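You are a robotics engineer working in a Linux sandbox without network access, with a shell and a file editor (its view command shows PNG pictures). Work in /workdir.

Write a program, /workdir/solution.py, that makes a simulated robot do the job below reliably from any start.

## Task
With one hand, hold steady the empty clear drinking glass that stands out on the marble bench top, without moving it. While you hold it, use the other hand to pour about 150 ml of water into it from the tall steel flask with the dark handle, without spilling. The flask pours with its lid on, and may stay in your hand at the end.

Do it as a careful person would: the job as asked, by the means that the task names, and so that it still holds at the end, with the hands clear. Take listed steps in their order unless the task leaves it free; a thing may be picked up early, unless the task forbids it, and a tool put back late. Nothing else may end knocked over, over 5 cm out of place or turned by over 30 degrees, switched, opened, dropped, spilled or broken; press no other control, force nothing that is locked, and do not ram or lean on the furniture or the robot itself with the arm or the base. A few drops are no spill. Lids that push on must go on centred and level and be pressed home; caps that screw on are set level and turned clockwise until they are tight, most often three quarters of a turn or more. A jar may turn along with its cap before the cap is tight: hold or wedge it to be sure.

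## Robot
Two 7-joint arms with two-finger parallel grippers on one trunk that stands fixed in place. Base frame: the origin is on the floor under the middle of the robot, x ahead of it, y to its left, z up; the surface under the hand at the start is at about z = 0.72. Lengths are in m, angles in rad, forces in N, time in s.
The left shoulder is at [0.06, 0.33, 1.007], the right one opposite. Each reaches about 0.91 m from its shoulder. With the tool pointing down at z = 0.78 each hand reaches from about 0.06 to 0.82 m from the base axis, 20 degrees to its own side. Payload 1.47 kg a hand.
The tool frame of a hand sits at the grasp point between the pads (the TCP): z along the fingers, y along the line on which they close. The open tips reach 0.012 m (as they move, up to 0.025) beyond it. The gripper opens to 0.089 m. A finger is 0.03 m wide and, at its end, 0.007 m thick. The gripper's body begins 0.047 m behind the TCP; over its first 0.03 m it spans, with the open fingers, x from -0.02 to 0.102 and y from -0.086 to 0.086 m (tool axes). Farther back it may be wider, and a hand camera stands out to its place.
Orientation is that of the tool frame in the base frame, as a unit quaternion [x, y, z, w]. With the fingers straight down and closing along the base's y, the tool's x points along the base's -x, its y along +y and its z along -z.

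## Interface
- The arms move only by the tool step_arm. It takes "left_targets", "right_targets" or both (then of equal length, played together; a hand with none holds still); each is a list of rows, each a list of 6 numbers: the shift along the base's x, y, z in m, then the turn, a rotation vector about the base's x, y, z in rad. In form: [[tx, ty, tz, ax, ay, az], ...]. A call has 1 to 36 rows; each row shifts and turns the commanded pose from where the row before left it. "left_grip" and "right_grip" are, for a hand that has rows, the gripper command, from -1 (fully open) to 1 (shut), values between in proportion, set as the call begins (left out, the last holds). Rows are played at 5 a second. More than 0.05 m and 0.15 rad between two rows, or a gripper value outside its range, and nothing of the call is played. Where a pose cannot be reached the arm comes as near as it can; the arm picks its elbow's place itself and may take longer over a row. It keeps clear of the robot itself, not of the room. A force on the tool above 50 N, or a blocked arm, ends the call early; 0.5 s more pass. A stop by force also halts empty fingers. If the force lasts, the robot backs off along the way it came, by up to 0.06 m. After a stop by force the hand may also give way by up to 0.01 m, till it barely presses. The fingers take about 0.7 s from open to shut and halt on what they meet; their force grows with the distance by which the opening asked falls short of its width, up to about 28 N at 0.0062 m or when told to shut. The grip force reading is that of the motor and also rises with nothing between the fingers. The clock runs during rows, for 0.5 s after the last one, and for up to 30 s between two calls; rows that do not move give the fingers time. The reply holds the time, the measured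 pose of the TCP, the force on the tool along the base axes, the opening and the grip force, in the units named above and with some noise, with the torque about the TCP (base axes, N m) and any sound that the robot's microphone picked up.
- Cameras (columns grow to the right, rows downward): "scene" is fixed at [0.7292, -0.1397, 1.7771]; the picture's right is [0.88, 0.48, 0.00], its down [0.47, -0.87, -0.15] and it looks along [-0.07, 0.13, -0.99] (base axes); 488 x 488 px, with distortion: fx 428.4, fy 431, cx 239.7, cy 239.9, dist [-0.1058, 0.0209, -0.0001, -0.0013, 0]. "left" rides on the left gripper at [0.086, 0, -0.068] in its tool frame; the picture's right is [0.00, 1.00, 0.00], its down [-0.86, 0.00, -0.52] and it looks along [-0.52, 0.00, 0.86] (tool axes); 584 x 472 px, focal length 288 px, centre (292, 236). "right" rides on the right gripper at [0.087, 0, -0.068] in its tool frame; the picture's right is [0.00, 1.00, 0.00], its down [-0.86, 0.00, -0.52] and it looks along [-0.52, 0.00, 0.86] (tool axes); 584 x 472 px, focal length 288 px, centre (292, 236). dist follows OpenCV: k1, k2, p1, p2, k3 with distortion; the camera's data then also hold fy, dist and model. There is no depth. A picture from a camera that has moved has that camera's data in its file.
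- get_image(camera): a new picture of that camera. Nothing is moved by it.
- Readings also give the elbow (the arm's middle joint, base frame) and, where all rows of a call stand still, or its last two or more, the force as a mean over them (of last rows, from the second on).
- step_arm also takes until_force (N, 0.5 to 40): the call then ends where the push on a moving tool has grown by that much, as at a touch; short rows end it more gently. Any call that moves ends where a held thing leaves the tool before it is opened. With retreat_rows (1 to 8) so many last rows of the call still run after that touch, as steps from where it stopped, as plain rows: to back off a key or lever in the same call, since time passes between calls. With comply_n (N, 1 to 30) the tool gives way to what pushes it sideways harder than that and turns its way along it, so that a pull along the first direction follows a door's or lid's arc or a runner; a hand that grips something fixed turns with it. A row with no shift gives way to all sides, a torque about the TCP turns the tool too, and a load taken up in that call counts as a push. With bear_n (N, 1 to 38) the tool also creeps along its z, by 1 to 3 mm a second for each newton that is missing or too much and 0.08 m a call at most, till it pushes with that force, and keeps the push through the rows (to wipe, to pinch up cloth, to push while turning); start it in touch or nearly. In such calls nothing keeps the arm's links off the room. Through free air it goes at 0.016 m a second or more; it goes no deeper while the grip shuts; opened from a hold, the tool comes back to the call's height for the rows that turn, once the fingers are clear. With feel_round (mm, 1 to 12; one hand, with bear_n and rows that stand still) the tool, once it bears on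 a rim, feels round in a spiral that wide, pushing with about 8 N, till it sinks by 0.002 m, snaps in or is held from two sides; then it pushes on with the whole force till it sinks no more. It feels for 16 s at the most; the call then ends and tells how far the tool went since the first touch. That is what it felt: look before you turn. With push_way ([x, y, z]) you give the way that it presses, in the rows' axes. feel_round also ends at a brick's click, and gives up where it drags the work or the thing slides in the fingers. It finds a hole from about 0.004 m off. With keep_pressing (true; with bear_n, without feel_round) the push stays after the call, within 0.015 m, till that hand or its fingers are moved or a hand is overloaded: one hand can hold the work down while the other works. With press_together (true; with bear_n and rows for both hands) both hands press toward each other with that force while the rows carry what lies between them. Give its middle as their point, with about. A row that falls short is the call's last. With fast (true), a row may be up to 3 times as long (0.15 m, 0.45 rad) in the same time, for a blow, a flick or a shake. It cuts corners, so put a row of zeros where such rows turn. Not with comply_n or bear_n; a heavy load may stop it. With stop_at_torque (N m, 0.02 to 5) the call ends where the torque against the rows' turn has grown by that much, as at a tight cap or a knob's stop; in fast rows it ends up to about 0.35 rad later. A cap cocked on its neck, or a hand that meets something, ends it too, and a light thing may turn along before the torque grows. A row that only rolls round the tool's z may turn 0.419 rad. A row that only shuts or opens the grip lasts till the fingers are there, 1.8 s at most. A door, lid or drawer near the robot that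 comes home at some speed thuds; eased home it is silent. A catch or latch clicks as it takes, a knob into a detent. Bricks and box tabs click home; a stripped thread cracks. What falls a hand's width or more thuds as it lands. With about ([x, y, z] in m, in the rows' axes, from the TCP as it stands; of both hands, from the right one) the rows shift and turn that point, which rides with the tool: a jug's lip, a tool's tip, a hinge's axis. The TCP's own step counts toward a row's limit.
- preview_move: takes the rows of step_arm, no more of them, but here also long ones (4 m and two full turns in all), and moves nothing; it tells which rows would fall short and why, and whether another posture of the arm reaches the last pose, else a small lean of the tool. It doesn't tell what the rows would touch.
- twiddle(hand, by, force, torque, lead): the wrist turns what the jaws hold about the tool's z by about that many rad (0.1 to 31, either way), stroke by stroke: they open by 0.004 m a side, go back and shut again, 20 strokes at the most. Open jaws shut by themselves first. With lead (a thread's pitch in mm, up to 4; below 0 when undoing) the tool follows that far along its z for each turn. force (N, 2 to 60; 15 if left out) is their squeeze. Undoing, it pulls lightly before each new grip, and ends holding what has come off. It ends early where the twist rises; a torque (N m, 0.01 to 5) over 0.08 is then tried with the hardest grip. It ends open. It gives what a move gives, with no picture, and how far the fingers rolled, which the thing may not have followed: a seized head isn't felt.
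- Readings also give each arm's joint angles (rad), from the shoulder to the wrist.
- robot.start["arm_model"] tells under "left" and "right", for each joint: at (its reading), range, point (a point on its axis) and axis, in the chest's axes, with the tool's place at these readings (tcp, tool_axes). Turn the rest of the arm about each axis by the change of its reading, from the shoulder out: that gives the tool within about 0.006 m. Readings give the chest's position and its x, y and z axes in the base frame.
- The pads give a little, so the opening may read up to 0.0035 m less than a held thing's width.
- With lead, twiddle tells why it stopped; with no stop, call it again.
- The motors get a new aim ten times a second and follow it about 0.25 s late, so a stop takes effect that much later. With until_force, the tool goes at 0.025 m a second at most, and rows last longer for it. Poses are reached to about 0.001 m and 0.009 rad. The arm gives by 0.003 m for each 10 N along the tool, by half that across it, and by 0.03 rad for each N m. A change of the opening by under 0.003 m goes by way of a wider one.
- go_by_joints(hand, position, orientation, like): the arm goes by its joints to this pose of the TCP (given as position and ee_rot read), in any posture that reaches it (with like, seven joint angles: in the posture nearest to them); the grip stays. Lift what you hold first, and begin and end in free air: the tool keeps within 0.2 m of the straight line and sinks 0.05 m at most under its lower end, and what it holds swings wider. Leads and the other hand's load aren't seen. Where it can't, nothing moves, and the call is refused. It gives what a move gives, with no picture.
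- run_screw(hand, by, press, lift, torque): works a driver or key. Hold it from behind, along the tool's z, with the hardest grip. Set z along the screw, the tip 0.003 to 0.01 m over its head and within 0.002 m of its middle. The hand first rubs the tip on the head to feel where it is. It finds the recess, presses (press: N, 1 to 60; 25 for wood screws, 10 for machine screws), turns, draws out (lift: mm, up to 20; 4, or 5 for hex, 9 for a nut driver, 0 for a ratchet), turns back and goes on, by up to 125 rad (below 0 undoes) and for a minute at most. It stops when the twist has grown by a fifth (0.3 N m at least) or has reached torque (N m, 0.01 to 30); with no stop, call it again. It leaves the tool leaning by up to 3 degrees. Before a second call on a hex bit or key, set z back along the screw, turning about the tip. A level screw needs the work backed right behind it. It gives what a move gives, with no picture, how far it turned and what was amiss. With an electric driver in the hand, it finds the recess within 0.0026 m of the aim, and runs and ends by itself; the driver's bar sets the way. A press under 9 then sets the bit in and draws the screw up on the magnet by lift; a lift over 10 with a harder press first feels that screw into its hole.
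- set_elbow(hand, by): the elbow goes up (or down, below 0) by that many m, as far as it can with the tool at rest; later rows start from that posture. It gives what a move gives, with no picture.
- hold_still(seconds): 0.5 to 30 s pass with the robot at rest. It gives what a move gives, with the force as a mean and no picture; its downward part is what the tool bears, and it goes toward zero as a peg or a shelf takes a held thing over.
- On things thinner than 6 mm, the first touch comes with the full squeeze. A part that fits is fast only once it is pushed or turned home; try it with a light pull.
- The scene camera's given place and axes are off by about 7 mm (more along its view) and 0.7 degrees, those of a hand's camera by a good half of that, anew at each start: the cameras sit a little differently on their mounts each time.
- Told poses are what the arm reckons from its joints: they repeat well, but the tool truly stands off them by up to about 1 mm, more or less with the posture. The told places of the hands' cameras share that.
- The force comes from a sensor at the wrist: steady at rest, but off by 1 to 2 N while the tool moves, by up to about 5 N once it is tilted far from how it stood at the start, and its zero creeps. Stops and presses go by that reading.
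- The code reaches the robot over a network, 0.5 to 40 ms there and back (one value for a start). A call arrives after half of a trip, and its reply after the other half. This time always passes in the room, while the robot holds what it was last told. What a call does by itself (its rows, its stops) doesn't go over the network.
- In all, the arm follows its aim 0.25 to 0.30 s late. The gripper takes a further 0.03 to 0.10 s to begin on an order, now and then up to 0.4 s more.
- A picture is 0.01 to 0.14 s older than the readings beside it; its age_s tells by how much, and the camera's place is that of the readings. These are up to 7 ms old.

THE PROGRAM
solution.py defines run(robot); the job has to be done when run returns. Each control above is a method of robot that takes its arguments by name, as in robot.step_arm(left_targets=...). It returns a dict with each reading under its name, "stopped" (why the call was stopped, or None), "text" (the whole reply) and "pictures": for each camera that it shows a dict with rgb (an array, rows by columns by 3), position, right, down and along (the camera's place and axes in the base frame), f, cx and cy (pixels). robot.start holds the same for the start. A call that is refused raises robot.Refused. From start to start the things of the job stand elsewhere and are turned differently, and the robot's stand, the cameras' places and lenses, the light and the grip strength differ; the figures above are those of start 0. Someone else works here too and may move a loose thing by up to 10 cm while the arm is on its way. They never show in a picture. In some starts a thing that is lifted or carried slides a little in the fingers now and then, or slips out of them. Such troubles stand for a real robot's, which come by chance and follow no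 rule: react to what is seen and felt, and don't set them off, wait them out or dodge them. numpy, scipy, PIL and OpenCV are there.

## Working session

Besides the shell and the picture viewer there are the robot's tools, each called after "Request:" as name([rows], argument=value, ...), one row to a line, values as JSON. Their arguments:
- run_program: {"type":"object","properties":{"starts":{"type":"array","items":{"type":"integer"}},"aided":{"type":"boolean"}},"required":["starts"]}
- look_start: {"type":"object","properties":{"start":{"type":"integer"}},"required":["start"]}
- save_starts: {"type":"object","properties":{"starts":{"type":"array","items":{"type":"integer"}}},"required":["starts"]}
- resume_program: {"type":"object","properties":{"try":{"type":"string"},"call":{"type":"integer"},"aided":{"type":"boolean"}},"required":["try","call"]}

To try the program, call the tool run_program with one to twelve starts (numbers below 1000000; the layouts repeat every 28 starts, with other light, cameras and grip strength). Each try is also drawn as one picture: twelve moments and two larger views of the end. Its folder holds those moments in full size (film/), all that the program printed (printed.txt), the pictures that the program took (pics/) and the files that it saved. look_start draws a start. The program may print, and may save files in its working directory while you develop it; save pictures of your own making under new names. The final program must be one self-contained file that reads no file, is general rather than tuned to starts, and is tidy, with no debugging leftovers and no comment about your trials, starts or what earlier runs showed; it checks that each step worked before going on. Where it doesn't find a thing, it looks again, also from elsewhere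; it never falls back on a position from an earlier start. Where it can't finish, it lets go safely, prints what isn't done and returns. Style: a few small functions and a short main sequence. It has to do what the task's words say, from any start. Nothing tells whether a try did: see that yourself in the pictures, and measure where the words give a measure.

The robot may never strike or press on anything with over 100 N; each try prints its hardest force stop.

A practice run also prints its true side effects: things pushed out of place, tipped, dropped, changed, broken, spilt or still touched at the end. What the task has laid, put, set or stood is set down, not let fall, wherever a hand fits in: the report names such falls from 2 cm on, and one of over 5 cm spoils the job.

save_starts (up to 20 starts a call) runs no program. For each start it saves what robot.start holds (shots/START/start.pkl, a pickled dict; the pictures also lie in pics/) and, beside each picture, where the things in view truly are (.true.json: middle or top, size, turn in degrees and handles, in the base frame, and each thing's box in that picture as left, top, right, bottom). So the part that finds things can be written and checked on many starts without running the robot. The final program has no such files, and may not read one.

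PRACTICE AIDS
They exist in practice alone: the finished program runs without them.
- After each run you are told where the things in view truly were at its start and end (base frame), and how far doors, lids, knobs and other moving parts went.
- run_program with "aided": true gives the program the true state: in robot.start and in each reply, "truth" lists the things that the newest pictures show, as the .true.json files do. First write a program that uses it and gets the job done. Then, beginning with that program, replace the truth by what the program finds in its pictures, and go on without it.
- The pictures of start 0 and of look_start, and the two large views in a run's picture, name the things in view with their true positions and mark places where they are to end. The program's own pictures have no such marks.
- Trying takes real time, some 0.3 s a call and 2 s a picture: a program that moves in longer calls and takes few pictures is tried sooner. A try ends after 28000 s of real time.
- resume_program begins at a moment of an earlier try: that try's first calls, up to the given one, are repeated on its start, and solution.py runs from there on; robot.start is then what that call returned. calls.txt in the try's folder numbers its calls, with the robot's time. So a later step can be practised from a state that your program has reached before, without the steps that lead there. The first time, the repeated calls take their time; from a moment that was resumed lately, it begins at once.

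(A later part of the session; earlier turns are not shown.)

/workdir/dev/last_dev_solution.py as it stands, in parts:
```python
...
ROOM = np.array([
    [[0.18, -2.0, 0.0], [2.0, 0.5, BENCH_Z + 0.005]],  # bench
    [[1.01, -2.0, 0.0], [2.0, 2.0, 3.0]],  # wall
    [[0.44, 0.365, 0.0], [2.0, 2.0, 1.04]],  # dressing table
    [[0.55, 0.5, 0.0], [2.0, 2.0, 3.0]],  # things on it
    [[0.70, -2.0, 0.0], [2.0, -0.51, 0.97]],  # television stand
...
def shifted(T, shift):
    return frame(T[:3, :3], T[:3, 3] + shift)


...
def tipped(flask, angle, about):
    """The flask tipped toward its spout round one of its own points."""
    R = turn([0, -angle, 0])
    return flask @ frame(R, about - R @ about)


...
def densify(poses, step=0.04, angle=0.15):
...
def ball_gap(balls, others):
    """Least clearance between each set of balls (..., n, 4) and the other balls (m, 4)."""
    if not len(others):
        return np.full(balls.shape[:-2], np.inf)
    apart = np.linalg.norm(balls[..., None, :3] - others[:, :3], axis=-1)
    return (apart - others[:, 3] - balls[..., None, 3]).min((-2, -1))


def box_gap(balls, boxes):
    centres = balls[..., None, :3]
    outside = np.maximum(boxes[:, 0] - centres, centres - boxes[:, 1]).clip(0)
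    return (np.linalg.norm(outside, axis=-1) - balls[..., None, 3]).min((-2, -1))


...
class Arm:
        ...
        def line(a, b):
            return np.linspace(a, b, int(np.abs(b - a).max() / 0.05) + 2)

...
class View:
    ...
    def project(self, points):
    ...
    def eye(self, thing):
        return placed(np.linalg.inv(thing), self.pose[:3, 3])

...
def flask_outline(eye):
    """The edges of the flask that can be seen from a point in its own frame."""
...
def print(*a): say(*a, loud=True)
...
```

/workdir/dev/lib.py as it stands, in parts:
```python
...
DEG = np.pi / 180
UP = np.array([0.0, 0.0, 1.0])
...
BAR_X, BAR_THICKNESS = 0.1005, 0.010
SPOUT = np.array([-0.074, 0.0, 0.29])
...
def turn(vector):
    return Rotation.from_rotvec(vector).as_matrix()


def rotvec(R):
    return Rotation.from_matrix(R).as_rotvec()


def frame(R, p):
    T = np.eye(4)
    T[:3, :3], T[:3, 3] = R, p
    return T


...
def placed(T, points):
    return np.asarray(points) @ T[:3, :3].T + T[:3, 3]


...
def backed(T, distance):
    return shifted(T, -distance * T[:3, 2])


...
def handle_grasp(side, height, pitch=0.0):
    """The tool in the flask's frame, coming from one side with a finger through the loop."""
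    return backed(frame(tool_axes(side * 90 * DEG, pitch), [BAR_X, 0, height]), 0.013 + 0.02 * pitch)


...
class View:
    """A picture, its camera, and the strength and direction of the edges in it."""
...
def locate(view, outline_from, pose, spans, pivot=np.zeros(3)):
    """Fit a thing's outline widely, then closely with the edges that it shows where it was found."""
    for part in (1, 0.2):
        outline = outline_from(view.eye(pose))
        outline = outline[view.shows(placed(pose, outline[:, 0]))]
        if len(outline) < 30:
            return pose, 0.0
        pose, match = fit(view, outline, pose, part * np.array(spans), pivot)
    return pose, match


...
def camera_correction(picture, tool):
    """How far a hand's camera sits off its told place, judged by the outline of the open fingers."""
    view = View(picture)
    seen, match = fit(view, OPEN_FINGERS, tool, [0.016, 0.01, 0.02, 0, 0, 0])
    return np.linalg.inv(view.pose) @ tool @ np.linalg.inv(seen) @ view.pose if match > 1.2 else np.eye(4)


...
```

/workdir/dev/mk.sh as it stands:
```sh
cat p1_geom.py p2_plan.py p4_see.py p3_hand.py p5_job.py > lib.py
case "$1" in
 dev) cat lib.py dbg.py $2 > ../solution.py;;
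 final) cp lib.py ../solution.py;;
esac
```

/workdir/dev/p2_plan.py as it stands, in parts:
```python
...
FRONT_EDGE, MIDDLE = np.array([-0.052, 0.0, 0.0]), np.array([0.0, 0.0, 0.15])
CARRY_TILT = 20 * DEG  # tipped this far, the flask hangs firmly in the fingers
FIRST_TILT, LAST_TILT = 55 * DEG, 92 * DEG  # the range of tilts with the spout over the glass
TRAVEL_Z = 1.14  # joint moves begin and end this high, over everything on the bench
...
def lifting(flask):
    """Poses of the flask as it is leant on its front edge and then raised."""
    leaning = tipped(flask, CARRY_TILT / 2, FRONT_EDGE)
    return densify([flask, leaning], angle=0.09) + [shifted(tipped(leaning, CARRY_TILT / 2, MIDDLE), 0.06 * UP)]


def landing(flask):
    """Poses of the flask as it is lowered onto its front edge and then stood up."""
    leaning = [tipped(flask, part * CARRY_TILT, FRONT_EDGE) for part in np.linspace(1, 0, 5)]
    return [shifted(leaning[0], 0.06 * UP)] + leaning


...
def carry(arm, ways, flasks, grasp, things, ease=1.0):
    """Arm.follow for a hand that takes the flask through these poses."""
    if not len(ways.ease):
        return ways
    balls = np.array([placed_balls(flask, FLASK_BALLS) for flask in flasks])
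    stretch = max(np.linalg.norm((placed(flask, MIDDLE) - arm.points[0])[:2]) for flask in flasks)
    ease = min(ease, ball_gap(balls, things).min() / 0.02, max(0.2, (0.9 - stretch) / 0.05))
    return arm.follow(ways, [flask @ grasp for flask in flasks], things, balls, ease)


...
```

```bash
cd /workdir/dev && export OMP_NUM_THREADS=1 OPENBLAS_NUM_THREADS=1 && cat > h1.py <<'EOF'
import sys, json, glob, os
from lib import *
from PIL import Image
np.set_printoptions(precision=1, suppress=True, linewidth=200)
def load(p):
    d = json.load(open(p + '.json')); d['rgb'] = np.array(Image.open(p + '.png').convert('RGB')); return d
def campose(d): return frame(np.column_stack([d['right'], d['down'], d['along']]), d['position'])
def setup(run, hand):
    d0 = load(f'../runs/{run}/pics/000_{hand}')
    C = campose(d0); C[:3,:3] = turn(rotvec(C[:3,:3]))
    # tool at start: fingers straight down
    R = np.diag([-1., 1, -1])
    off = np.array([0.087 if hand == 'right' else 0.086, 0, -0.068])
    return d0, C, R, off
if __name__ == '__main__':
  import pickle
  for run, names, z in [a.split(':') for a in sys.argv[1:]]:
    n = int(run.split('start')[1])
    d0, C, R, off = setup(run, 'right')
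    st = pickle.load(open(f'../shots/{n % 28}/start.pkl', 'rb'))
    # tool relative to the told camera is taken from the nominal mount
    mount = np.linalg.inv(frame(Rotation.from_quat(st['right_ee_rot']).as_matrix(), st['right_position'])) @ campose(st['pictures']['right'])
    mount[:3,:3] = turn(rotvec(mount[:3,:3]))
    tool0 = C @ np.linalg.inv(mount)
    corr = camera_correction(d0, tool0)
    print(run, 'corr', corr[:3,3]*1000, 'tool0', np.round(tool0[:3,3],4).tolist(), rotvec(tool0[:3,:3])/DEG)
    for nm in names.split(','):
        d = load(f'../runs/{run}/pics/{nm}_right'); Cd = campose(d); Cd[:3,:3] = turn(rotvec(Cd[:3,:3]))
        tool = Cd @ np.linalg.inv(mount); v = View(d, corr)
        side = 1 if float(z) > 0 else -1
        grasp = handle_grasp(side, abs(float(z)))
        flask, bar = tool @ np.linalg.inv(grasp), np.array([BAR_X, 0, grasp[2, 3]])
        for spans in ([0.003, 0.016, 0.036, 0.2, 0.06, 0.03], [0.006, 0.016, 0.036, 0.2, 0.15, 0.15]):
            seen, m = locate(v, flask_outline, backed(flask, 0.025), spans, bar + 0.025 * UP)
            rel = np.linalg.inv(flask) @ seen
            print('  ', nm, f'm{m:.2f} bar', (placed(rel, bar) - bar) * 1000, 'rot', rotvec(rel[:3,:3]) / DEG, 'spout', (placed(rel, SPOUT) - SPOUT) * 1000, 'foot', rel[:3,3]*1000)
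EOF
sh mk.sh; ls ../runs/018_start58/pics/*right.png | xargs -n1 basename | tr '\n' ' '; echo; ls ../runs/018_start66/pics/*right.png | xargs -n1 basename | tr '\n' ' '; echo; ls ../runs/018_start62/pics/*right.png | xargs -n1 basename | tr '\n' ' '; python h1.py 018_start58:018,022,026:0.198
```

```text
000_right.png 009_right.png 013_right.png 016_right.png 018_right.png 022_right.png 026_right.png 046_right.png 049_right.png 053_right.png 058_right.png 062_right.png 067_right.png 071_right.png 076_right.png 080_right.png 085_right.png 088_right.png 093_right.png 096_right.png 099_right.png 104_right.png 107_right.png 119_right.png 122_right.png 
000_right.png 035_right.png 042_right.png 044_right.png 047_right.png 051_right.png 054_right.png 056_right.png 060_right.png 063_right.png 071_right.png 075_right.png 077_right.png 080_right.png 083_right.png 084_right.png 087_right.png 094_right.png 098_right.png 100_right.png 103_right.png 106_right.png 107_right.png 109_right.png 116_right.png 120_right.png 123_right.png 125_right.png 128_right.png 129_right.png 132_right.png 139_right.png 142_right.png 145_right.png 147_right.png 150_right.png 151_right.png 153_right.png 160_right.png 164_right.png 166_right.png 168_right.png 172_right.png 173_right.png 175_right.png 182_right.png 185_right.png 187_right.png 190_right.png 193_right.png 194_right.png 196_right.png 
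000_right.png 009_right.png 013_right.png 016_right.png 018_right.png 022_right.png 025_right.png 035_right.png 045_right.png 058_right.png 071_right.png 086_right.png 100_right.png 112_right.png 018_start58 corr [1.6 0.3 1.8] tool0 [0.3771, -0.113, 1.1417] [  0. 180.   0.]
   018 m0.96 bar [-3.1  2.6 -2.1] rot [0.2 0.1 0.2] spout [-2.9  1.8 -1.9] foot [-3.4  2.8 -2. ]
   018 m1.03 bar [-3.1  2.8 -2.2] rot [0.1 0.1 0.5] spout [-2.9  1.1 -1.8] foot [-3.6  2.1 -2. ]
   022 m0.95 bar [ 1.1  1.1 -2.8] rot [-0.3  0.4 -0.2] spout [ 1.8  2.2 -1.5] foot [-0.4  0.4 -2. ]
   022 m1.01 bar [ 1.7 -1.8 -0.7] rot [ 2.2  1.  -1.9] spout [3.4 0.3 2.4] foot [-1.6  9.3  1.3]
   026 m0.72 bar [ 0.5  3.7 -5. ] rot [-2.1 -0.4  0.4] spout [-0.2  5.7 -6.2] foot [ 1.9 -4.2 -5.5]
   026 m0.87 bar [ 1.3  0.2 -0.4] rot [ 1.5  1.  -1. ] spout [3.  0.7 2.8] foot [-2.2  6.9  1.6]
```

```bash
cd /workdir/dev && export OMP_NUM_THREADS=1 OPENBLAS_NUM_THREADS=1 && cat > h2.py <<'EOF'
from h1 import *
import pickle, time
SP = ([0.003, 0.016, 0.036, 0.2, 0.06, 0.03], [0.004, 0.008, 0.036, 0.15, 0.1, 0.06], [0.005, 0.008, 0.036, 0.2, 0.15, 0.1])
for run, names, z in [a.split(':') for a in sys.argv[1:]]:
    n = int(run.split('start')[1])
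    d0, C, R, off = setup(run, 'right')
    st = pickle.load(open(f'../shots/{n % 28}/start.pkl', 'rb'))
    mount = np.linalg.inv(frame(Rotation.from_quat(st['right_ee_rot']).as_matrix(), st['right_position'])) @ campose(st['pictures']['right'])
    mount[:3,:3] = turn(rotvec(mount[:3,:3]))
    tool0 = C @ np.linalg.inv(mount)
    corr = camera_correction(d0, tool0)
    print(run)
    for nm in names.split(','):
        d = load(f'../runs/{run}/pics/{nm}_right'); Cd = campose(d); Cd[:3,:3] = turn(rotvec(Cd[:3,:3]))
        tool = Cd @ np.linalg.inv(mount); v = View(d, corr)
        grasp = handle_grasp(1 if float(z) > 0 else -1, abs(float(z)))
        flask, bar = tool @ np.linalg.inv(grasp), np.array([BAR_X, 0, grasp[2, 3]])
        out = ''
        for spans in SP:
            seen, m = locate(v, flask_outline, backed(flask, 0.025), spans, bar + 0.025 * UP)
            rel = np.linalg.inv(flask) @ seen
            out += f'| m{m:.2f} slide {(placed(np.linalg.inv(seen) @ flask, bar)[2] - bar[2])*1000:5.1f} rot {rotvec(rel[:3,:3]) / DEG} '.ljust(46)
        print('  ', nm, out)
EOF
ls ../runs/018_start63/pics/*right.png | xargs -n1 basename | tr '\n' ' '; echo
python h2.py 018_start58:022,026,046,058,085,107,122:0.198 018_start66:083,084,087,106,107,109,172,173,194,196:0.198 018_start62:022,025:0.225 018_start62:022,025:-0.225
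```

```text
000_right.png 011_right.png 016_right.png 019_right.png 021_right.png 025_right.png 029_right.png 030_right.png 033_right.png 041_right.png 046_right.png 049_right.png 051_right.png 055_right.png 056_right.png 059_right.png 067_right.png 071_right.png 073_right.png 076_right.png 079_right.png 080_right.png 083_right.png 090_right.png 094_right.png 097_right.png 099_right.png 103_right.png 104_right.png 106_right.png 113_right.png 117_right.png 119_right.png 121_right.png 125_right.png 128_right.png 143_right.png 146_right.png 150_right.png 154_right.png 158_right.png 163_right.png 167_right.png 171_right.png 175_right.png 179_right.png 183_right.png 187_right.png 190_right.png 193_right.png 197_right.png 200_right.png 203_right.png 214_right.png 217_right.png 
018_start58
   022 | m0.95 slide   2.8 rot [-0.3  0.4 -0.2]      | m0.95 slide   2.8 rot [-0.3  0.4 -0.3]      | m0.94 slide   2.7 rot [-0.2  0.4 -0.6]      
   026 | m0.72 slide   4.8 rot [-2.1 -0.4  0.4]      | m0.95 slide   0.7 rot [ 2.6  1.3 -1.5]      | m0.96 slide   0.6 rot [ 2.8  1.3 -1.7]      
   046 | m0.74 slide   4.7 rot [-2.3 -0.3  0.6]      | m0.88 slide   2.4 rot [ 0.   0.9 -0.4]      | m0.94 slide   0.4 rot [ 2.9  1.4 -2.2]      
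   058 | m0.67 slide   5.2 rot [-2.5  0.2  0.6]      | m0.80 slide   3.4 rot [-0.8  1.   0.1]      | m0.79 slide   3.3 rot [-0.7  1.  -0.2]      
   085 | m0.73 slide   4.4 rot [1.1 0.1 0.3]         | m0.92 slide   0.8 rot [ 2.2  2.1 -0. ]      | m0.95 slide   0.9 rot [ 3.1  1.8 -1.6]      
   107 | m0.70 slide   5.5 rot [-3.2  0.5  0.1]      | m0.78 slide   4.2 rot [-1.3  1.2 -0.4]      | m0.77 slide   4.2 rot [-1.3  1.2 -0.6]      
   122 | m0.90 slide   2.9 rot [-0.   0.6 -0.5]      | m0.94 slide   0.9 rot [ 2.5  1.2 -0.5]      | m0.98 slide   0.7 rot [ 2.8  1.2 -1.8]      
018_start66
   083 | m0.68 slide   3.4 rot [ 2.2 -3.7  0.2]      | m0.99 slide   2.1 rot [ 2.4 -5.6 -0.9]      | m0.94 slide   1.3 rot [ 1.6 -6.5 -2.1]      
   084 | m0.68 slide   3.4 rot [ 1.9 -3.6  0. ]      | m0.97 slide   2.0 rot [ 1.9 -5.8 -0.9]      | m0.98 slide   1.3 rot [ 1.6 -6.6 -2.3]      
   087 | m0.95 slide   2.3 rot [ 1.9 -3.9 -0.2]      | m0.96 slide   1.8 rot [ 0.9 -4.7 -0.7]      | m0.95 slide   1.5 rot [ 1.1 -5.  -1.6]      
   106 | m0.64 slide   3.7 rot [ 1.1 -3.4 -0.4]      | m0.96 slide   1.7 rot [ 2.8 -5.9 -1.2]      | m0.99 slide   1.2 rot [ 1.8 -6.5 -1.7]      
   107 | m0.62 slide   3.7 rot [ 1.  -3.4 -0.1]      | m0.95 slide   1.9 rot [ 2.7 -5.8 -1. ]      | m1.01 slide   1.2 rot [ 1.9 -6.6 -2.1]      
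   109 | m0.77 slide   2.6 rot [ 1.2 -3.6 -0.4]      | m0.89 slide   3.6 rot [ 1.2 -5.  -0.2]      | m0.95 slide   1.5 rot [ 1.7 -5.  -1.3]      
   172 | m0.67 slide   3.3 rot [ 2.1 -3.7  0.1]      | m0.88 slide   1.9 rot [ 2.5 -5.9 -1.1]      | m0.89 slide   1.7 rot [ 2.7 -6.  -1.4]      
   173 | m0.68 slide   3.3 rot [ 2.2 -3.7  0.2]      | m0.92 slide   1.7 rot [ 2.8 -6.1 -1.5]      | m0.96 slide   1.2 rot [ 1.7 -6.7 -2. ]      
   194 | m0.65 slide   3.1 rot [ 2.8 -3.8  0.3]      | m0.93 slide   1.8 rot [ 2.4 -6.  -0.8]      | m1.00 slide   0.9 rot [ 1.6 -7.  -2.3]      
   196 | m0.89 slide   2.1 rot [ 1.6 -3.8  0.3]      | m0.96 slide   1.3 rot [ 1.6 -5.  -1.5]      | m0.95 slide   1.1 rot [ 1.5 -5.2 -1.9]      
018_start62
   022 | m0.45 slide  11.2 rot [-3.7  0.3  0.4]      | m0.45 slide  11.4 rot [-3.2  1.3  0.1]      | m0.46 slide  11.7 rot [-3.5  1.7  0.6]      
   025 | m0.35 slide  31.4 rot [-1.8 -0.2 -0.1]      | m0.33 slide  21.9 rot [-1.  -0.8  0.5]      | m0.29 slide  21.9 rot [-0.6  1.7  1.3]      
018_start62
   022 | m0.65 slide   3.4 rot [ 1.1 -0.  -0.4]      | m0.60 slide   7.2 rot [ 2.7 -0.2 -1.6]      | m0.62 slide   6.2 rot [ 2.1  0.4 -1.8]      
   025 | m0.77 slide   4.1 rot [-10.2   0.4  -0. ]   | m0.60 slide   4.3 rot [ 1.6 -0.9 -0.1]      | m0.63 slide   6.1 rot [ 1.6  2.4 -1.4]      
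```

```bash
cd /workdir/dev && export OMP_NUM_THREADS=1 OPENBLAS_NUM_THREADS=1 && cat > h3.py <<'EOF'
from h1 import *
import pickle, time
run='018_start62'; n=62
d0, C, R, off = setup(run, 'right')
st = pickle.load(open(f'../shots/{n % 28}/start.pkl', 'rb'))
mount = np.linalg.inv(frame(Rotation.from_quat(st['right_ee_rot']).as_matrix(), st['right_position'])) @ campose(st['pictures']['right'])
mount[:3,:3] = turn(rotvec(mount[:3,:3]))
corr = camera_correction(d0, C @ np.linalg.inv(mount))
ims=[]
for nm in ('018','022','025'):
    d = load(f'../runs/{run}/pics/{nm}_right'); Cd = campose(d); Cd[:3,:3] = turn(rotvec(Cd[:3,:3]))
    tool = Cd @ np.linalg.inv(mount); v = View(d, corr)
    print(nm, 'tool z', np.round(tool[:3,2],2).tolist())
    for pitch in (0, 15):
        grasp = handle_grasp(-1, 0.225, pitch*DEG)
        flask, bar = tool @ np.linalg.inv(grasp), np.array([BAR_X, 0, grasp[2, 3]])
        seen, m = locate(v, flask_outline, backed(flask, 0.025), [0.005, 0.012, 0.036, 0.3, 0.15, 0.1], bar + 0.025 * UP)
        rel = np.linalg.inv(flask) @ seen
        print(pitch, f'm{m:.2f} slide {(placed(np.linalg.inv(seen) @ flask, bar)[2] - bar[2])*1000:5.1f} rot {rotvec(rel[:3,:3]) / DEG} ')
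        im = d['rgb'].copy()
        for a, b in v.project(placed(seen, flask_outline(v.eye(seen)))): cv2.line(im, tuple(a.astype(int).tolist()), tuple(b.astype(int).tolist()), (255,0,0), 1)
        ims.append(im)
Image.fromarray(np.vstack([np.hstack(ims[0::2]), np.hstack(ims[1::2])])).save('m.png')
EOF
python h3.py
```

```text
018 tool z [0.88, 0.41, -0.26]
0 m0.50 slide  10.8 rot [ 4.7 -1.   1.4] 
15 m1.11 slide  -0.9 rot [-0.3 -0.2 -0.6] 
022 tool z [0.84, 0.48, -0.24]
0 m1.08 slide   0.9 rot [-15.5   0.5   0.4] 
15 m1.05 slide   0.2 rot [ 0.4  0.2 -0.1] 
025 tool z [0.15, 0.96, -0.25]
0 m1.16 slide   0.3 rot [-15.8   0.8   0.9] 
15 m1.08 slide  -0.4 rot [-0.5  0.4 -0.1] 
```

View /workdir/dev/m.png

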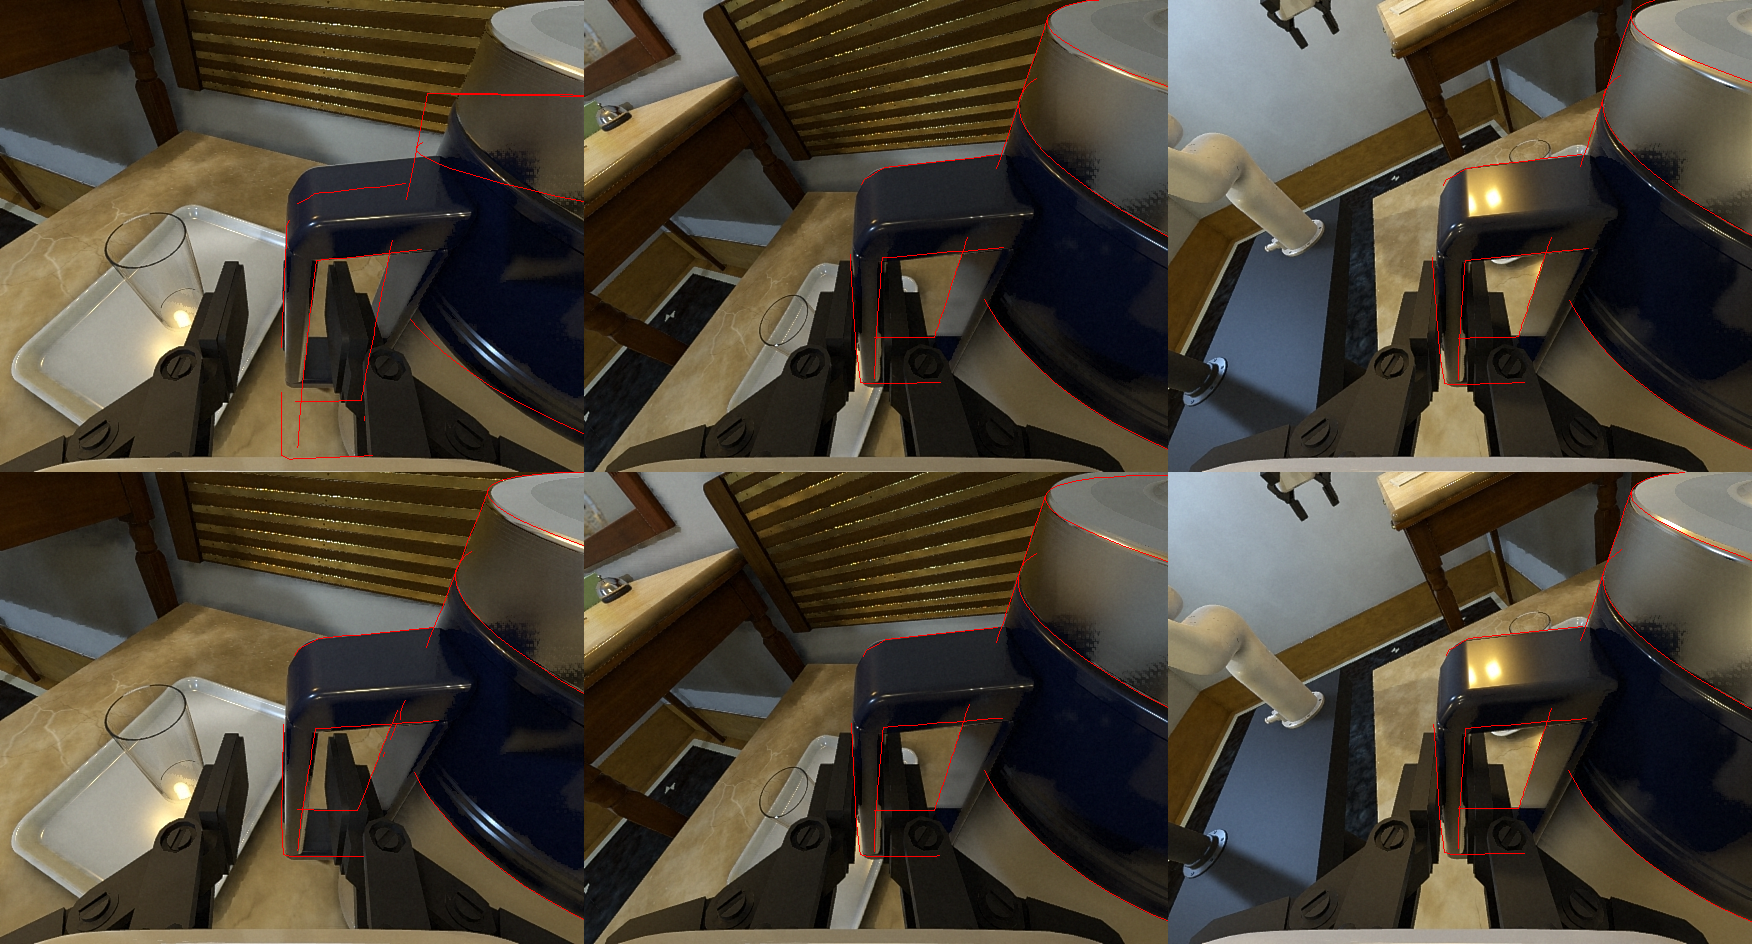

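```bash
cd /workdir/dev && export OMP_NUM_THREADS=1 OPENBLAS_NUM_THREADS=1 && sed -i 's/^SP = .*/SP = ([0.003, 0.016, 0.036, 0.2, 0.06, 0.03], [0.005, 0.012, 0.036, 0.25, 0.15, 0.1], [0.006, 0.01, 0.036, 0.2, 0.16, 0.12])/' h2.py && ls ../runs/018_start60/pics/*right.png | xargs -n1 basename | tr '\n' ' '; echo;  ls ../runs/018_start57/pics/*right.png | xargs -n1 basename | tr '\n' ' '; echo; python h2.py 018_start63:025,029,030,033,055,056,079,080,103,104,125,150,214,217:0.198 018_start58:026,058,107:0.198 018_start66:083,106,194:0.198
```

```text
000_right.png 009_right.png 013_right.png 016_right.png 018_right.png 022_right.png 026_right.png 045_right.png 048_right.png 052_right.png 057_right.png 061_right.png 066_right.png 070_right.png 075_right.png 079_right.png 083_right.png 087_right.png 090_right.png 095_right.png 099_right.png 103_right.png 106_right.png 109_right.png 121_right.png 124_right.png 
000_right.png 036_right.png 043_right.png 045_right.png 048_right.png 052_right.png 055_right.png 057_right.png 061_right.png 064_right.png 072_right.png 074_right.png 077_right.png 081_right.png 083_right.png 086_right.png 089_right.png 090_right.png 093_right.png 100_right.png 104_right.png 106_right.png 108_right.png 112_right.png 113_right.png 115_right.png 123_right.png 125_right.png 129_right.png 133_right.png 135_right.png 138_right.png 141_right.png 142_right.png 144_right.png 153_right.png 157_right.png 159_right.png 161_right.png 165_right.png 166_right.png 168_right.png 175_right.png 178_right.png 180_right.png 183_right.png 186_right.png 187_right.png 189_right.png 196_right.png 199_right.png 202_right.png 204_right.png 207_right.png 208_right.png 210_right.png 
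018_start63
   025 | m1.08 slide   2.1 rot [1.4 0.2 0.3]         | m1.07 slide   2.1 rot [1.3 0.1 0.5]         | m1.09 slide   1.9 rot [1.4 0.1 0.3]         
   029 | m1.06 slide  48.9 rot [2.6 1.1 0.4]         | m1.04 slide  48.9 rot [2.7 1.1 0.6]         | m1.04 slide  49.0 rot [2.7 1.2 0.5]         
   030 | m1.06 slide  49.0 rot [2.6 1.2 0.5]         | m1.06 slide  49.0 rot [2.6 1.2 0.5]         | m1.04 slide  49.0 rot [2.7 1.2 0.5]         
   033 | m1.06 slide  48.9 rot [2.5 1.  0.1]         | m1.05 slide  49.0 rot [2.3 1.1 0.5]         | m1.06 slide  48.9 rot [2.3 1.1 0.4]         
   055 | m1.08 slide  49.2 rot [ 1.1  1.3 -0.4]      | m1.09 slide  49.1 rot [ 1.2  1.2 -0.5]      | m1.07 slide  49.2 rot [ 1.1  1.4 -0.3]      
   056 | m1.10 slide  49.2 rot [ 1.2  1.  -0.4]      | m1.12 slide  49.0 rot [ 1.4  0.9 -0.7]      | m1.12 slide  49.0 rot [ 1.3  0.9 -0.7]      
   079 | m1.10 slide  23.8 rot [ 1.2  1.2 -0.6]      | m1.17 slide  23.5 rot [ 1.4  1.  -1.4]      | m1.17 slide  23.5 rot [ 1.4  1.  -1.3]      
   080 | m1.09 slide  23.7 rot [ 1.4  1.2 -0.7]      | m1.18 slide  23.5 rot [ 1.5  1.  -1.4]      | m1.18 slide  23.5 rot [ 1.4  1.  -1.4]      
   103 | m1.19 slide  31.3 rot [-0.5  0.7 -1.2]      | m1.06 slide  32.5 rot [ 1.1  1.3 -0.5]      | m1.08 slide  31.9 rot [-0.9  1.2 -0.1]      
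   104 | m1.19 slide  31.3 rot [-0.6  0.7 -1.3]      | m1.19 slide  31.4 rot [-0.6  0.9 -1.2]      | m1.20 slide  31.2 rot [-0.5  0.7 -1.5]      
   125 | m1.06 slide   2.6 rot [1.5 0.4 0.2]         | m0.83 slide   5.9 rot [-2.9 -1.1  1.7]      | m1.03 slide   2.6 rot [ 0.4  0.1 -0.4]      
   150 | m1.01 slide   7.4 rot [2.9 1.4 0.3]         | m1.02 slide   7.5 rot [2.7 1.6 0.7]         | m1.02 slide   7.3 rot [3.  1.4 0. ]         
   214 | m0.92 slide  13.3 rot [2.1 0.7 0.3]         | m0.94 slide  13.0 rot [ 1.3  0.5 -0.7]      | m0.93 slide  13.4 rot [2.2 0.9 0.3]         
   217 | m1.04 slide  14.0 rot [3.8 1.  0.5]         | m1.08 slide  13.3 rot [2.5 0.6 0. ]         | m1.07 slide  13.3 rot [2.5 0.8 0.2]         
018_start58
   026 | m0.72 slide   4.8 rot [-2.1 -0.4  0.4]      | m0.75 slide   4.9 rot [-2.6 -0.1  1.6]      | m0.74 slide   5.0 rot [-2.6 -0.1  1.4]      
   058 | m0.67 slide   5.2 rot [-2.5  0.2  0.6]      | m0.64 slide   5.9 rot [-3.3  0.4 -2. ]      | m0.92 slide   0.8 rot [ 2.8  1.8 -2.2]      
   107 | m0.70 slide   5.5 rot [-3.2  0.5  0.1]      | m0.95 slide   0.8 rot [ 3.3  1.5 -1.9]      | m0.97 slide   0.7 rot [ 2.8  1.7 -1.9]      
018_start66
   083 | m0.68 slide   3.4 rot [ 2.2 -3.7  0.2]      | m0.97 slide   2.0 rot [ 2.5 -5.7 -1.2]      | m0.97 slide   2.0 rot [ 2.4 -5.7 -1. ]      
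   106 | m0.64 slide   3.7 rot [ 1.1 -3.4 -0.4]      | m0.98 slide   1.6 rot [ 2.9 -6.  -1.5]      | m0.93 slide   1.4 rot [ 1.4 -6.3 -0.9]      
   194 | m0.65 slide   3.1 rot [ 2.8 -3.8  0.3]      | m0.99 slide   0.9 rot [ 1.4 -7.1 -2.1]      | m1.00 slide   0.9 rot [ 1.5 -7.1 -2.1]      
```

```bash
cd /workdir/dev && export OMP_NUM_THREADS=1 OPENBLAS_NUM_THREADS=1 && sed -i 's/^SP = .*/SP = ([0.005, 0.012, 0.036, 0.25, 0.15, 0.1], [0.005, 0.01, 0.036, 0.2, 0.15, 0.08])/' h2.py && sed -i 's/for part in (1, 0.2):/for part in (1, 0.45, 0.2):/' lib.py && time python h2.py 018_start63:025,029,079,103,125,150,214,217:0.198 018_start58:026,046,049,053,058,062,085,107:0.198 018_start66:083,106,194:0.198
```

```text
018_start63
   025 | m1.09 slide   1.8 rot [1.4 0.1 0.2]         | m1.09 slide   1.8 rot [1.4 0.1 0.2]         
   029 | m1.06 slide  49.0 rot [2.7 1.2 0.5]         | m1.06 slide  48.9 rot [2.6 1.2 0.5]         
   079 | m1.17 slide  23.5 rot [ 1.3  0.9 -1.4]      | m1.17 slide  23.6 rot [ 1.4  1.  -1.4]      
   103 | m1.20 slide  31.4 rot [-0.6  0.8 -1.3]      | m1.20 slide  31.2 rot [-0.5  0.6 -1.4]      
   125 | m0.97 slide   2.6 rot [0.7 0.  1.6]         | m1.07 slide   2.5 rot [1.5 0.3 0.1]         
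   150 | m1.02 slide   7.3 rot [2.9 1.4 0.2]         | m1.02 slide   7.3 rot [3.  1.4 0. ]         
   214 | m0.93 slide  12.9 rot [ 2.2  1.  -1.7]      | m0.90 slide  14.2 rot [ 4.7  1.8 -0.4]      
   217 | m1.09 slide  13.3 rot [ 2.5  0.7 -0. ]      | m1.09 slide  13.3 rot [ 2.5  0.7 -0.1]      
018_start58
   026 | m0.74 slide   4.9 rot [-2.7 -0.1  1.7]      | m0.88 slide   0.3 rot [ 1.4  1.  -0.6]      
   046 | m0.94 slide   0.4 rot [ 2.8  1.3 -2.2]      | m0.94 slide   0.4 rot [ 2.9  1.3 -2.2]      
   049 | m0.78 slide   5.1 rot [-3.1 -0.2  1.9]      | m1.01 slide   0.6 rot [ 2.9  1.5 -1.8]      
   053 | m0.92 slide   0.6 rot [ 2.8  1.7 -2.1]      | m0.82 slide   3.0 rot [-0.2  1.  -0.4]      
   058 | m0.72 slide   4.9 rot [ 0.1  0.5 -3. ]      | m0.82 slide   0.6 rot [ 1.8  1.4 -0.9]      
   062 | m0.73 slide   4.9 rot [-0.3  0.4 -3.8]      | m0.88 slide   0.9 rot [ 2.8  1.9 -0.9]      
   085 | m0.98 slide   0.5 rot [ 2.5  1.7 -2.4]      | m0.95 slide   0.8 rot [ 2.7  1.9 -1.3]      
   107 | m0.96 slide   0.7 rot [ 3.   1.6 -1.9]      | m0.73 slide   4.7 rot [ 1.6  0.4 -1.8]      
018_start66
   083 | m0.98 slide   2.0 rot [ 2.3 -5.7 -0.9]      | m0.99 slide   2.1 rot [ 2.3 -5.6 -0.8]      
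   106 | m1.04 slide   1.0 rot [ 2.  -6.7 -2.3]      | m1.04 slide   1.0 rot [ 1.9 -6.7 -2.2]      
   194 | m1.02 slide   0.8 rot [ 1.7 -7.1 -2.4]      | m1.02 slide   0.8 rot [ 1.6 -7.2 -2.4]      
real	0m57.174s
user	0m53.919s
sys	0m1.367s
```

```bash
cd /workdir/dev && cat t4.py; cat o0.txt o1.txt | cut -c1-200
```

```text
from t2 import *
def trial(st,F,G,tray,name):
    arms={h:Arm(st,h) for h in('left','right')}
    gb=placed_balls(G,GLASS_BALLS)
    pb={h:arms[h].berth(PARKED[h][None])[0] for h in arms}
    things={'left':np.vstack([gb,pb['right']]),'right':np.vstack([gb,pb['left']])}
    for h in arms: arms[h].posture=PARKED[h]
    t=time.time(); S=plan_stations(arms['left'],G)
    print(name,fs(F),G[:2,3],end=' ')
    def rt(h,b,th):
        t0=time.time(); r=arms[h].route(b,th+(0,0,0,0.05))
        if r is None: return 'NOROUTE'
        n=0;L=len(r);z=arms[h].forward(r)[0][:,2].min()
        while len(r)>1: r=r[arms[h].plain_stretch(r):]; n+=1
        return f'{L}/{n}/z{z:.2f}'
    for k in range(3):
        fb=placed_balls(F,FLASK_BALLS)
        f=plan_fetch(arms['right'],F,G,S,things['right'])
        print('fetch',f and f'{f.ease:.2f} {f.station.way/DEG:.0f}',end=' ')
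        p=None if f and f.ease>=0.3 else plan_shift(arms,F,G,S,things,tray)
        if p and (not f or p.ease>f.ease+0.25):
            print(f'| turn {p.ease-0.15:.2f} {p.hand} {p.sweep/DEG:.0f} {fs(p.target)}',rt(p.hand,p.posture,np.vstack([gb,fb])),end=' '); F=p.target
        elif f: print(rt('right',f.posture,np.vstack([gb,fb])),rt('left',f.station.posture,gb),end=' '); break
        else: print('FAIL',end=' '); break
    print(f'{time.time()-t:.1f}s',flush=True)
if __name__=='__main__':
  for s in range(int(sys.argv[1]),28,2):
    st,F,G=layout(s); trial(st,F,G,G[:2,3]+(0.011,0.007),s)
0 (0.75,-0.15,-107) [0.85 0.08] fetch 0.86 90 56/2/z1.12 60/3/z1.10 0.6s
2 (0.77,-0.17,-148) [0.79 0.13] fetch 0.73 105 79/3/z1.03 29/2/z1.10 0.6s
4 (0.68,-0.29,-177) [0.51 0.08] fetch 0.35 90 85/2/z1.13 50/2/z1.10 0.9s
6 (0.63,-0.18,114) [0.64 0.08] fetch None | turn 0.61 right 51 (0.50,-0.28,165) 58/2/z1.13 fetch 0.61 90 87/2/z1.12 31/2/z1.10 2.8s
8 (0.68,-0.31,128) [ 0.74 -0.07] fetch None | turn 0.73 right 37 (0.58,-0.36,165) 41/2/z1.11 fetch 0.73 75 85/2/z1.13 51/3/z1.10 1.6s
10 (0.56,-0.33,44) [0.54 0.08] fetch None | turn 0.70 left -59 (0.50,-0.20,-15) 52/2/z1.10 fetch 0.86 120 26/1/z1.13 49/2/z1.10 2.2s
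12 (0.82,-0.17,55) [0.72 0.08] fetch None | turn 0.20 left -70 (0.50,-0.20,-15) 56/3/z1.10 fetch 0.81 120 56/4/z1.03 30/2/z1.10 6.9s
14 (0.61,-0.24,55) [0.61 0.03] fetch None | turn 0.71 left -70 (0.42,-0.28,-15) 58/3/z1.08 fetch 0.76 120 21/1/z1.13 60/3/z1.00 3.1s
16 (0.69,-0.24,41) [0.69 0.04] fetch None | turn 0.75 left -56 (0.50,-0.20,-15) 46/2/z1.10 fetch 0.75 105 67/4/z1.05 36/2/z1.10 2.3s
18 (0.62,-0.29,-176) [0.57 0.08] fetch 0.74 90 89/2/z1.13 33/2/z1.10 0.5s
20 (0.82,-0.13,116) [0.62 0.13] fetch None | turn 0.75 right 49 (0.58,-0.36,165) 53/2/z1.13 fetch 0.75 90 84/2/z1.13 40/2/z1.10 2.7s
22 (0.67,-0.29,154) [0.69 0.06] fetch None | turn 0.53 right 11 (0.50,-0.44,165) 20/1/z1.13 fetch 0.52 120 93/2/z1.13 27/2/z1.10 32.3s
24 (0.64,-0.32,-74) [0.67 0.03] fetch 0.69 105 61/2/z1.13 37/2/z1.10 0.8s
26 (0.64,-0.26,-64) [0.78 0.08] fetch 0.87 105 56/4/z1.04 49/3/z1.10 0.8s
1 (0.62,-0.19,31) [0.74 0.04] fetch None | turn 0.79 left -46 (0.50,-0.20,-15) 52/2/z1.10 fetch 0.90 120 56/4/z1.03 34/2/z1.10 1.9s
3 (0.68,-0.25,-64) [0.69 0.01] fetch 0.86 105 53/3/z1.05 57/3/z1.00 0.8s
5 (0.55,-0.13,-6) [0.55 0.08] fetch 0.20 120 | turn 0.70 right -9 (0.58,-0.12,-15) 32/1/z1.13 fetch 0.70 120 33/1/z1.13 49/2/z1.10 1.5s
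7 (0.67,-0.23,-72) [0.74 0.07] fetch 0.90 120 57/4/z1.05 32/2/z1.10 0.7s
9 (0.78,-0.27,55) [0.61 0.03] fetch None | turn 0.87 right -70 (0.42,-0.36,-15) 77/3/z1.03 fetch 0.73 105 65/4/z1.03 35/2/z1.10 3.0s
11 (0.62,-0.16,156) [0.72 0.08] fetch None | turn 0.73 right 9 (0.58,-0.36,165) 34/2/z1.09 fetch 0.63 90 77/3/z1.09 30/2/z1.10 3.5s
13 (0.62,-0.27,-133) [ 0.74 -0.04] fetch 0.82 90 64/3/z1.13 33/2/z1.10 0.5s
15 (0.60,-0.15,-53) [0.78 0.08] fetch 0.86 105 58/4/z1.06 49/3/z1.10 0.7s
17 (0.72,-0.22,-71) [0.8  0.08] fetch 0.57 105 59/2/z1.13 35/2/z1.10 0.7s
19 (0.61,-0.25,-87) [0.77 0.03] fetch 0.19 105 | turn 0.58 right -3 (0.66,-0.28,-90) 69/2/z1.12 fetch 0.57 90 71/3/z1.13 51/3/z1.10 1.9s
21 (0.66,-0.33,-74) [ 0.74 -0.12] fetch 0.45 75 61/2/z1.13 103/3/z1.08 0.9s
23 (0.76,-0.13,171) [0.6  0.08] fetch None | turn 0.72 right 9 (0.58,-0.28,-180) 33/1/z1.13 fetch 0.72 75 87/2/z1.13 80/1/z1.10 3.3s
25 (0.64,-0.21,137) [0.69 0.06] fetch None | turn 0.61 right 43 (0.66,-0.28,-180) 32/1/z1.12 fetch 0.61 90 77/2/z1.13 29/2/z1.10 4.7s
27 (0.73,-0.24,114) [0.78 0.03] fetch None | turn 0.74 right 51 (0.58,-0.36,165) 54/2/z1.13 fetch 0.71 75 82/3/z1.10 51/3/z1.10 1.9s
```

```bash
cd /workdir/dev && export OMP_NUM_THREADS=1 OPENBLAS_NUM_THREADS=1 && mkdir -p v018 && cp p?_*.py v018/ && python - <<'EOF'
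import re
def sub(fn, a, b):
    s = open(fn).read(); assert s.count(a) == 1, (fn, a, s.count(a)); open(fn, 'w').write(s.replace(a, b))
sub('p2_plan.py', "CARRY_TILT = 20 * DEG  # tipped this far, the flask hangs firmly in the fingers\n",
 "CARRY_TILT = 35 * DEG  # tipped this far, the flask hangs firmly in the fingers\nEDGE_TILT = 24 * DEG  # up to here it leans on its front edge\n")
sub('p2_plan.py', '''    leaning = tipped(flask, CARRY_TILT / 2, FRONT_EDGE)
    return densify([flask, leaning], angle=0.09) + [shifted(tipped(leaning, CARRY_TILT / 2, MIDDLE), 0.06 * UP)]


def landing(flask):
    """Poses of the flask as it is lowered onto its front edge and then stood up."""
    leaning = [tipped(flask, part * CARRY_TILT, FRONT_EDGE) for part in np.linspace(1, 0, 5)]
    return [shifted(leaning[0], 0.06 * UP)] + leaning
''', '''    leaning = [tipped(flask, tilt, FRONT_EDGE) for tilt in np.linspace(0, EDGE_TILT, 5)]
    return leaning + [shifted(tipped(leaning[-1], CARRY_TILT - EDGE_TILT, MIDDLE), 0.06 * UP)]


def landing(flask):
    """Poses of the flask as it is lowered onto its front edge and then stood up."""
    *leaning, above = lifting(flask)
    return [above, shifted(leaning[-1], 0.025 * UP), *leaning[::-1]]
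''')
sub('p2_plan.py', "ease = min(ease, ball_gap(balls, things).min() / 0.02, max(0.2, (0.9 - stretch) / 0.05))",
 "gap = min(ball_gap(balls, things).min(), box_gap(balls, ROOM[1:]).min())\n    ease = min(ease, gap / 0.02, max(0.2, (0.9 - stretch) / 0.05))")
sub('p4_see.py', "[0.003, 0.016, 0.036, 0.2, 0.06, 0.03]", "[0.005, 0.01, 0.036, 0.2, 0.15, 0.08]")
EOF
sh mk.sh; (python t4.py 0 > o0.txt & python t4.py 1 > o1.txt; wait); cat o0.txt o1.txt | cut -c1-200
```

```text
0 (0.75,-0.15,-107) [0.85 0.08] fetch 0.67 90 56/2/z1.12 60/3/z1.10 1.1s
2 (0.77,-0.17,-148) [0.79 0.13] fetch 0.73 105 79/3/z1.03 29/2/z1.10 0.8s
4 (0.68,-0.29,-177) [0.51 0.08] fetch 0.35 90 85/2/z1.13 50/2/z1.10 1.3s
6 (0.63,-0.18,114) [0.64 0.08] fetch None | turn 0.61 right 51 (0.50,-0.28,165) 58/2/z1.13 fetch 0.61 90 87/2/z1.12 31/2/z1.10 4.0s
8 (0.68,-0.31,128) [ 0.74 -0.07] fetch None | turn 0.73 right 37 (0.58,-0.36,165) 41/2/z1.11 fetch 0.70 75 83/2/z1.13 51/3/z1.10 2.3s
10 (0.56,-0.33,44) [0.54 0.08] fetch None | turn 0.63 left -59 (0.50,-0.20,-15) 60/3/z1.08 fetch 0.86 120 26/1/z1.13 49/2/z1.10 3.4s
12 (0.82,-0.17,55) [0.72 0.08] fetch None | turn 0.20 left -70 (0.50,-0.20,-15) 56/3/z1.10 fetch 0.81 120 56/4/z1.03 30/2/z1.10 9.8s
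14 (0.61,-0.24,55) [0.61 0.03] fetch None | turn 0.55 left -70 (0.42,-0.28,-15) 58/3/z1.08 fetch 0.74 120 21/1/z1.13 60/3/z1.00 4.5s
16 (0.69,-0.24,41) [0.69 0.04] fetch None | turn 0.75 left -56 (0.50,-0.20,-15) 48/2/z1.10 fetch 0.75 105 67/4/z1.05 36/2/z1.10 3.3s
18 (0.62,-0.29,-176) [0.57 0.08] fetch 0.74 90 89/2/z1.13 33/2/z1.10 0.6s
20 (0.82,-0.13,116) [0.62 0.13] fetch None | turn 0.75 right 49 (0.58,-0.36,165) 53/2/z1.13 fetch 0.75 90 83/3/z1.06 40/2/z1.10 3.8s
22 (0.67,-0.29,154) [0.69 0.06] fetch None | turn 0.55 right 11 (0.50,-0.44,165) 20/1/z1.13 fetch 0.56 90 82/2/z1.13 51/3/z1.10 6.9s
24 (0.64,-0.32,-74) [0.67 0.03] fetch 0.70 120 39/1/z1.12 28/2/z1.10 1.0s
26 (0.64,-0.26,-64) [0.78 0.08] fetch 0.87 105 56/4/z1.04 49/3/z1.10 1.1s
1 (0.62,-0.19,31) [0.74 0.04] fetch None | turn 0.77 left -46 (0.50,-0.20,-15) 42/1/z1.10 fetch 0.90 120 56/4/z1.03 34/2/z1.10 2.8s
3 (0.68,-0.25,-64) [0.69 0.01] fetch 0.86 105 53/3/z1.05 57/3/z1.00 1.1s
5 (0.55,-0.13,-6) [0.55 0.08] fetch 0.20 120 | turn 0.70 right -9 (0.58,-0.12,-15) 35/1/z1.13 fetch 0.70 120 33/1/z1.13 49/2/z1.10 2.1s
7 (0.67,-0.23,-72) [0.74 0.07] fetch 0.90 120 57/4/z1.05 32/2/z1.10 1.0s
9 (0.78,-0.27,55) [0.61 0.03] fetch None | turn 0.71 right -85 (0.42,-0.44,-30) 77/3/z1.11 fetch 0.89 120 21/1/z1.13 81/4/z1.01 7.1s
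11 (0.62,-0.16,156) [0.72 0.08] fetch None | turn 0.73 right 9 (0.58,-0.36,165) 34/2/z1.09 fetch 0.59 90 77/3/z1.09 30/2/z1.10 5.2s
13 (0.62,-0.27,-133) [ 0.74 -0.04] fetch 0.82 90 64/3/z1.13 33/2/z1.10 0.7s
15 (0.60,-0.15,-53) [0.78 0.08] fetch 0.86 105 58/4/z1.06 49/3/z1.10 1.0s
17 (0.72,-0.22,-71) [0.8  0.08] fetch 0.57 105 59/2/z1.13 35/2/z1.10 0.9s
19 (0.61,-0.25,-87) [0.77 0.03] fetch 0.19 120 | turn 0.56 right -3 (0.66,-0.28,-90) 69/2/z1.12 fetch 0.53 90 71/3/z1.13 51/3/z1.10 2.5s
21 (0.66,-0.33,-74) [ 0.74 -0.12] fetch 0.45 75 61/2/z1.13 103/3/z1.08 1.1s
23 (0.76,-0.13,171) [0.6  0.08] fetch None | turn 0.72 right -6 (0.58,-0.36,165) 37/1/z1.11 fetch 0.72 75 84/2/z1.13 80/1/z1.10 4.1s
25 (0.64,-0.21,137) [0.69 0.06] fetch None | turn 0.60 right 43 (0.66,-0.28,-180) 38/1/z1.12 fetch 0.61 90 77/2/z1.13 29/2/z1.10 6.6s
27 (0.73,-0.24,114) [0.78 0.03] fetch None | turn 0.71 right 51 (0.58,-0.36,165) 54/2/z1.13 fetch 0.78 75 83/2/z1.12 51/3/z1.10 2.7s
```

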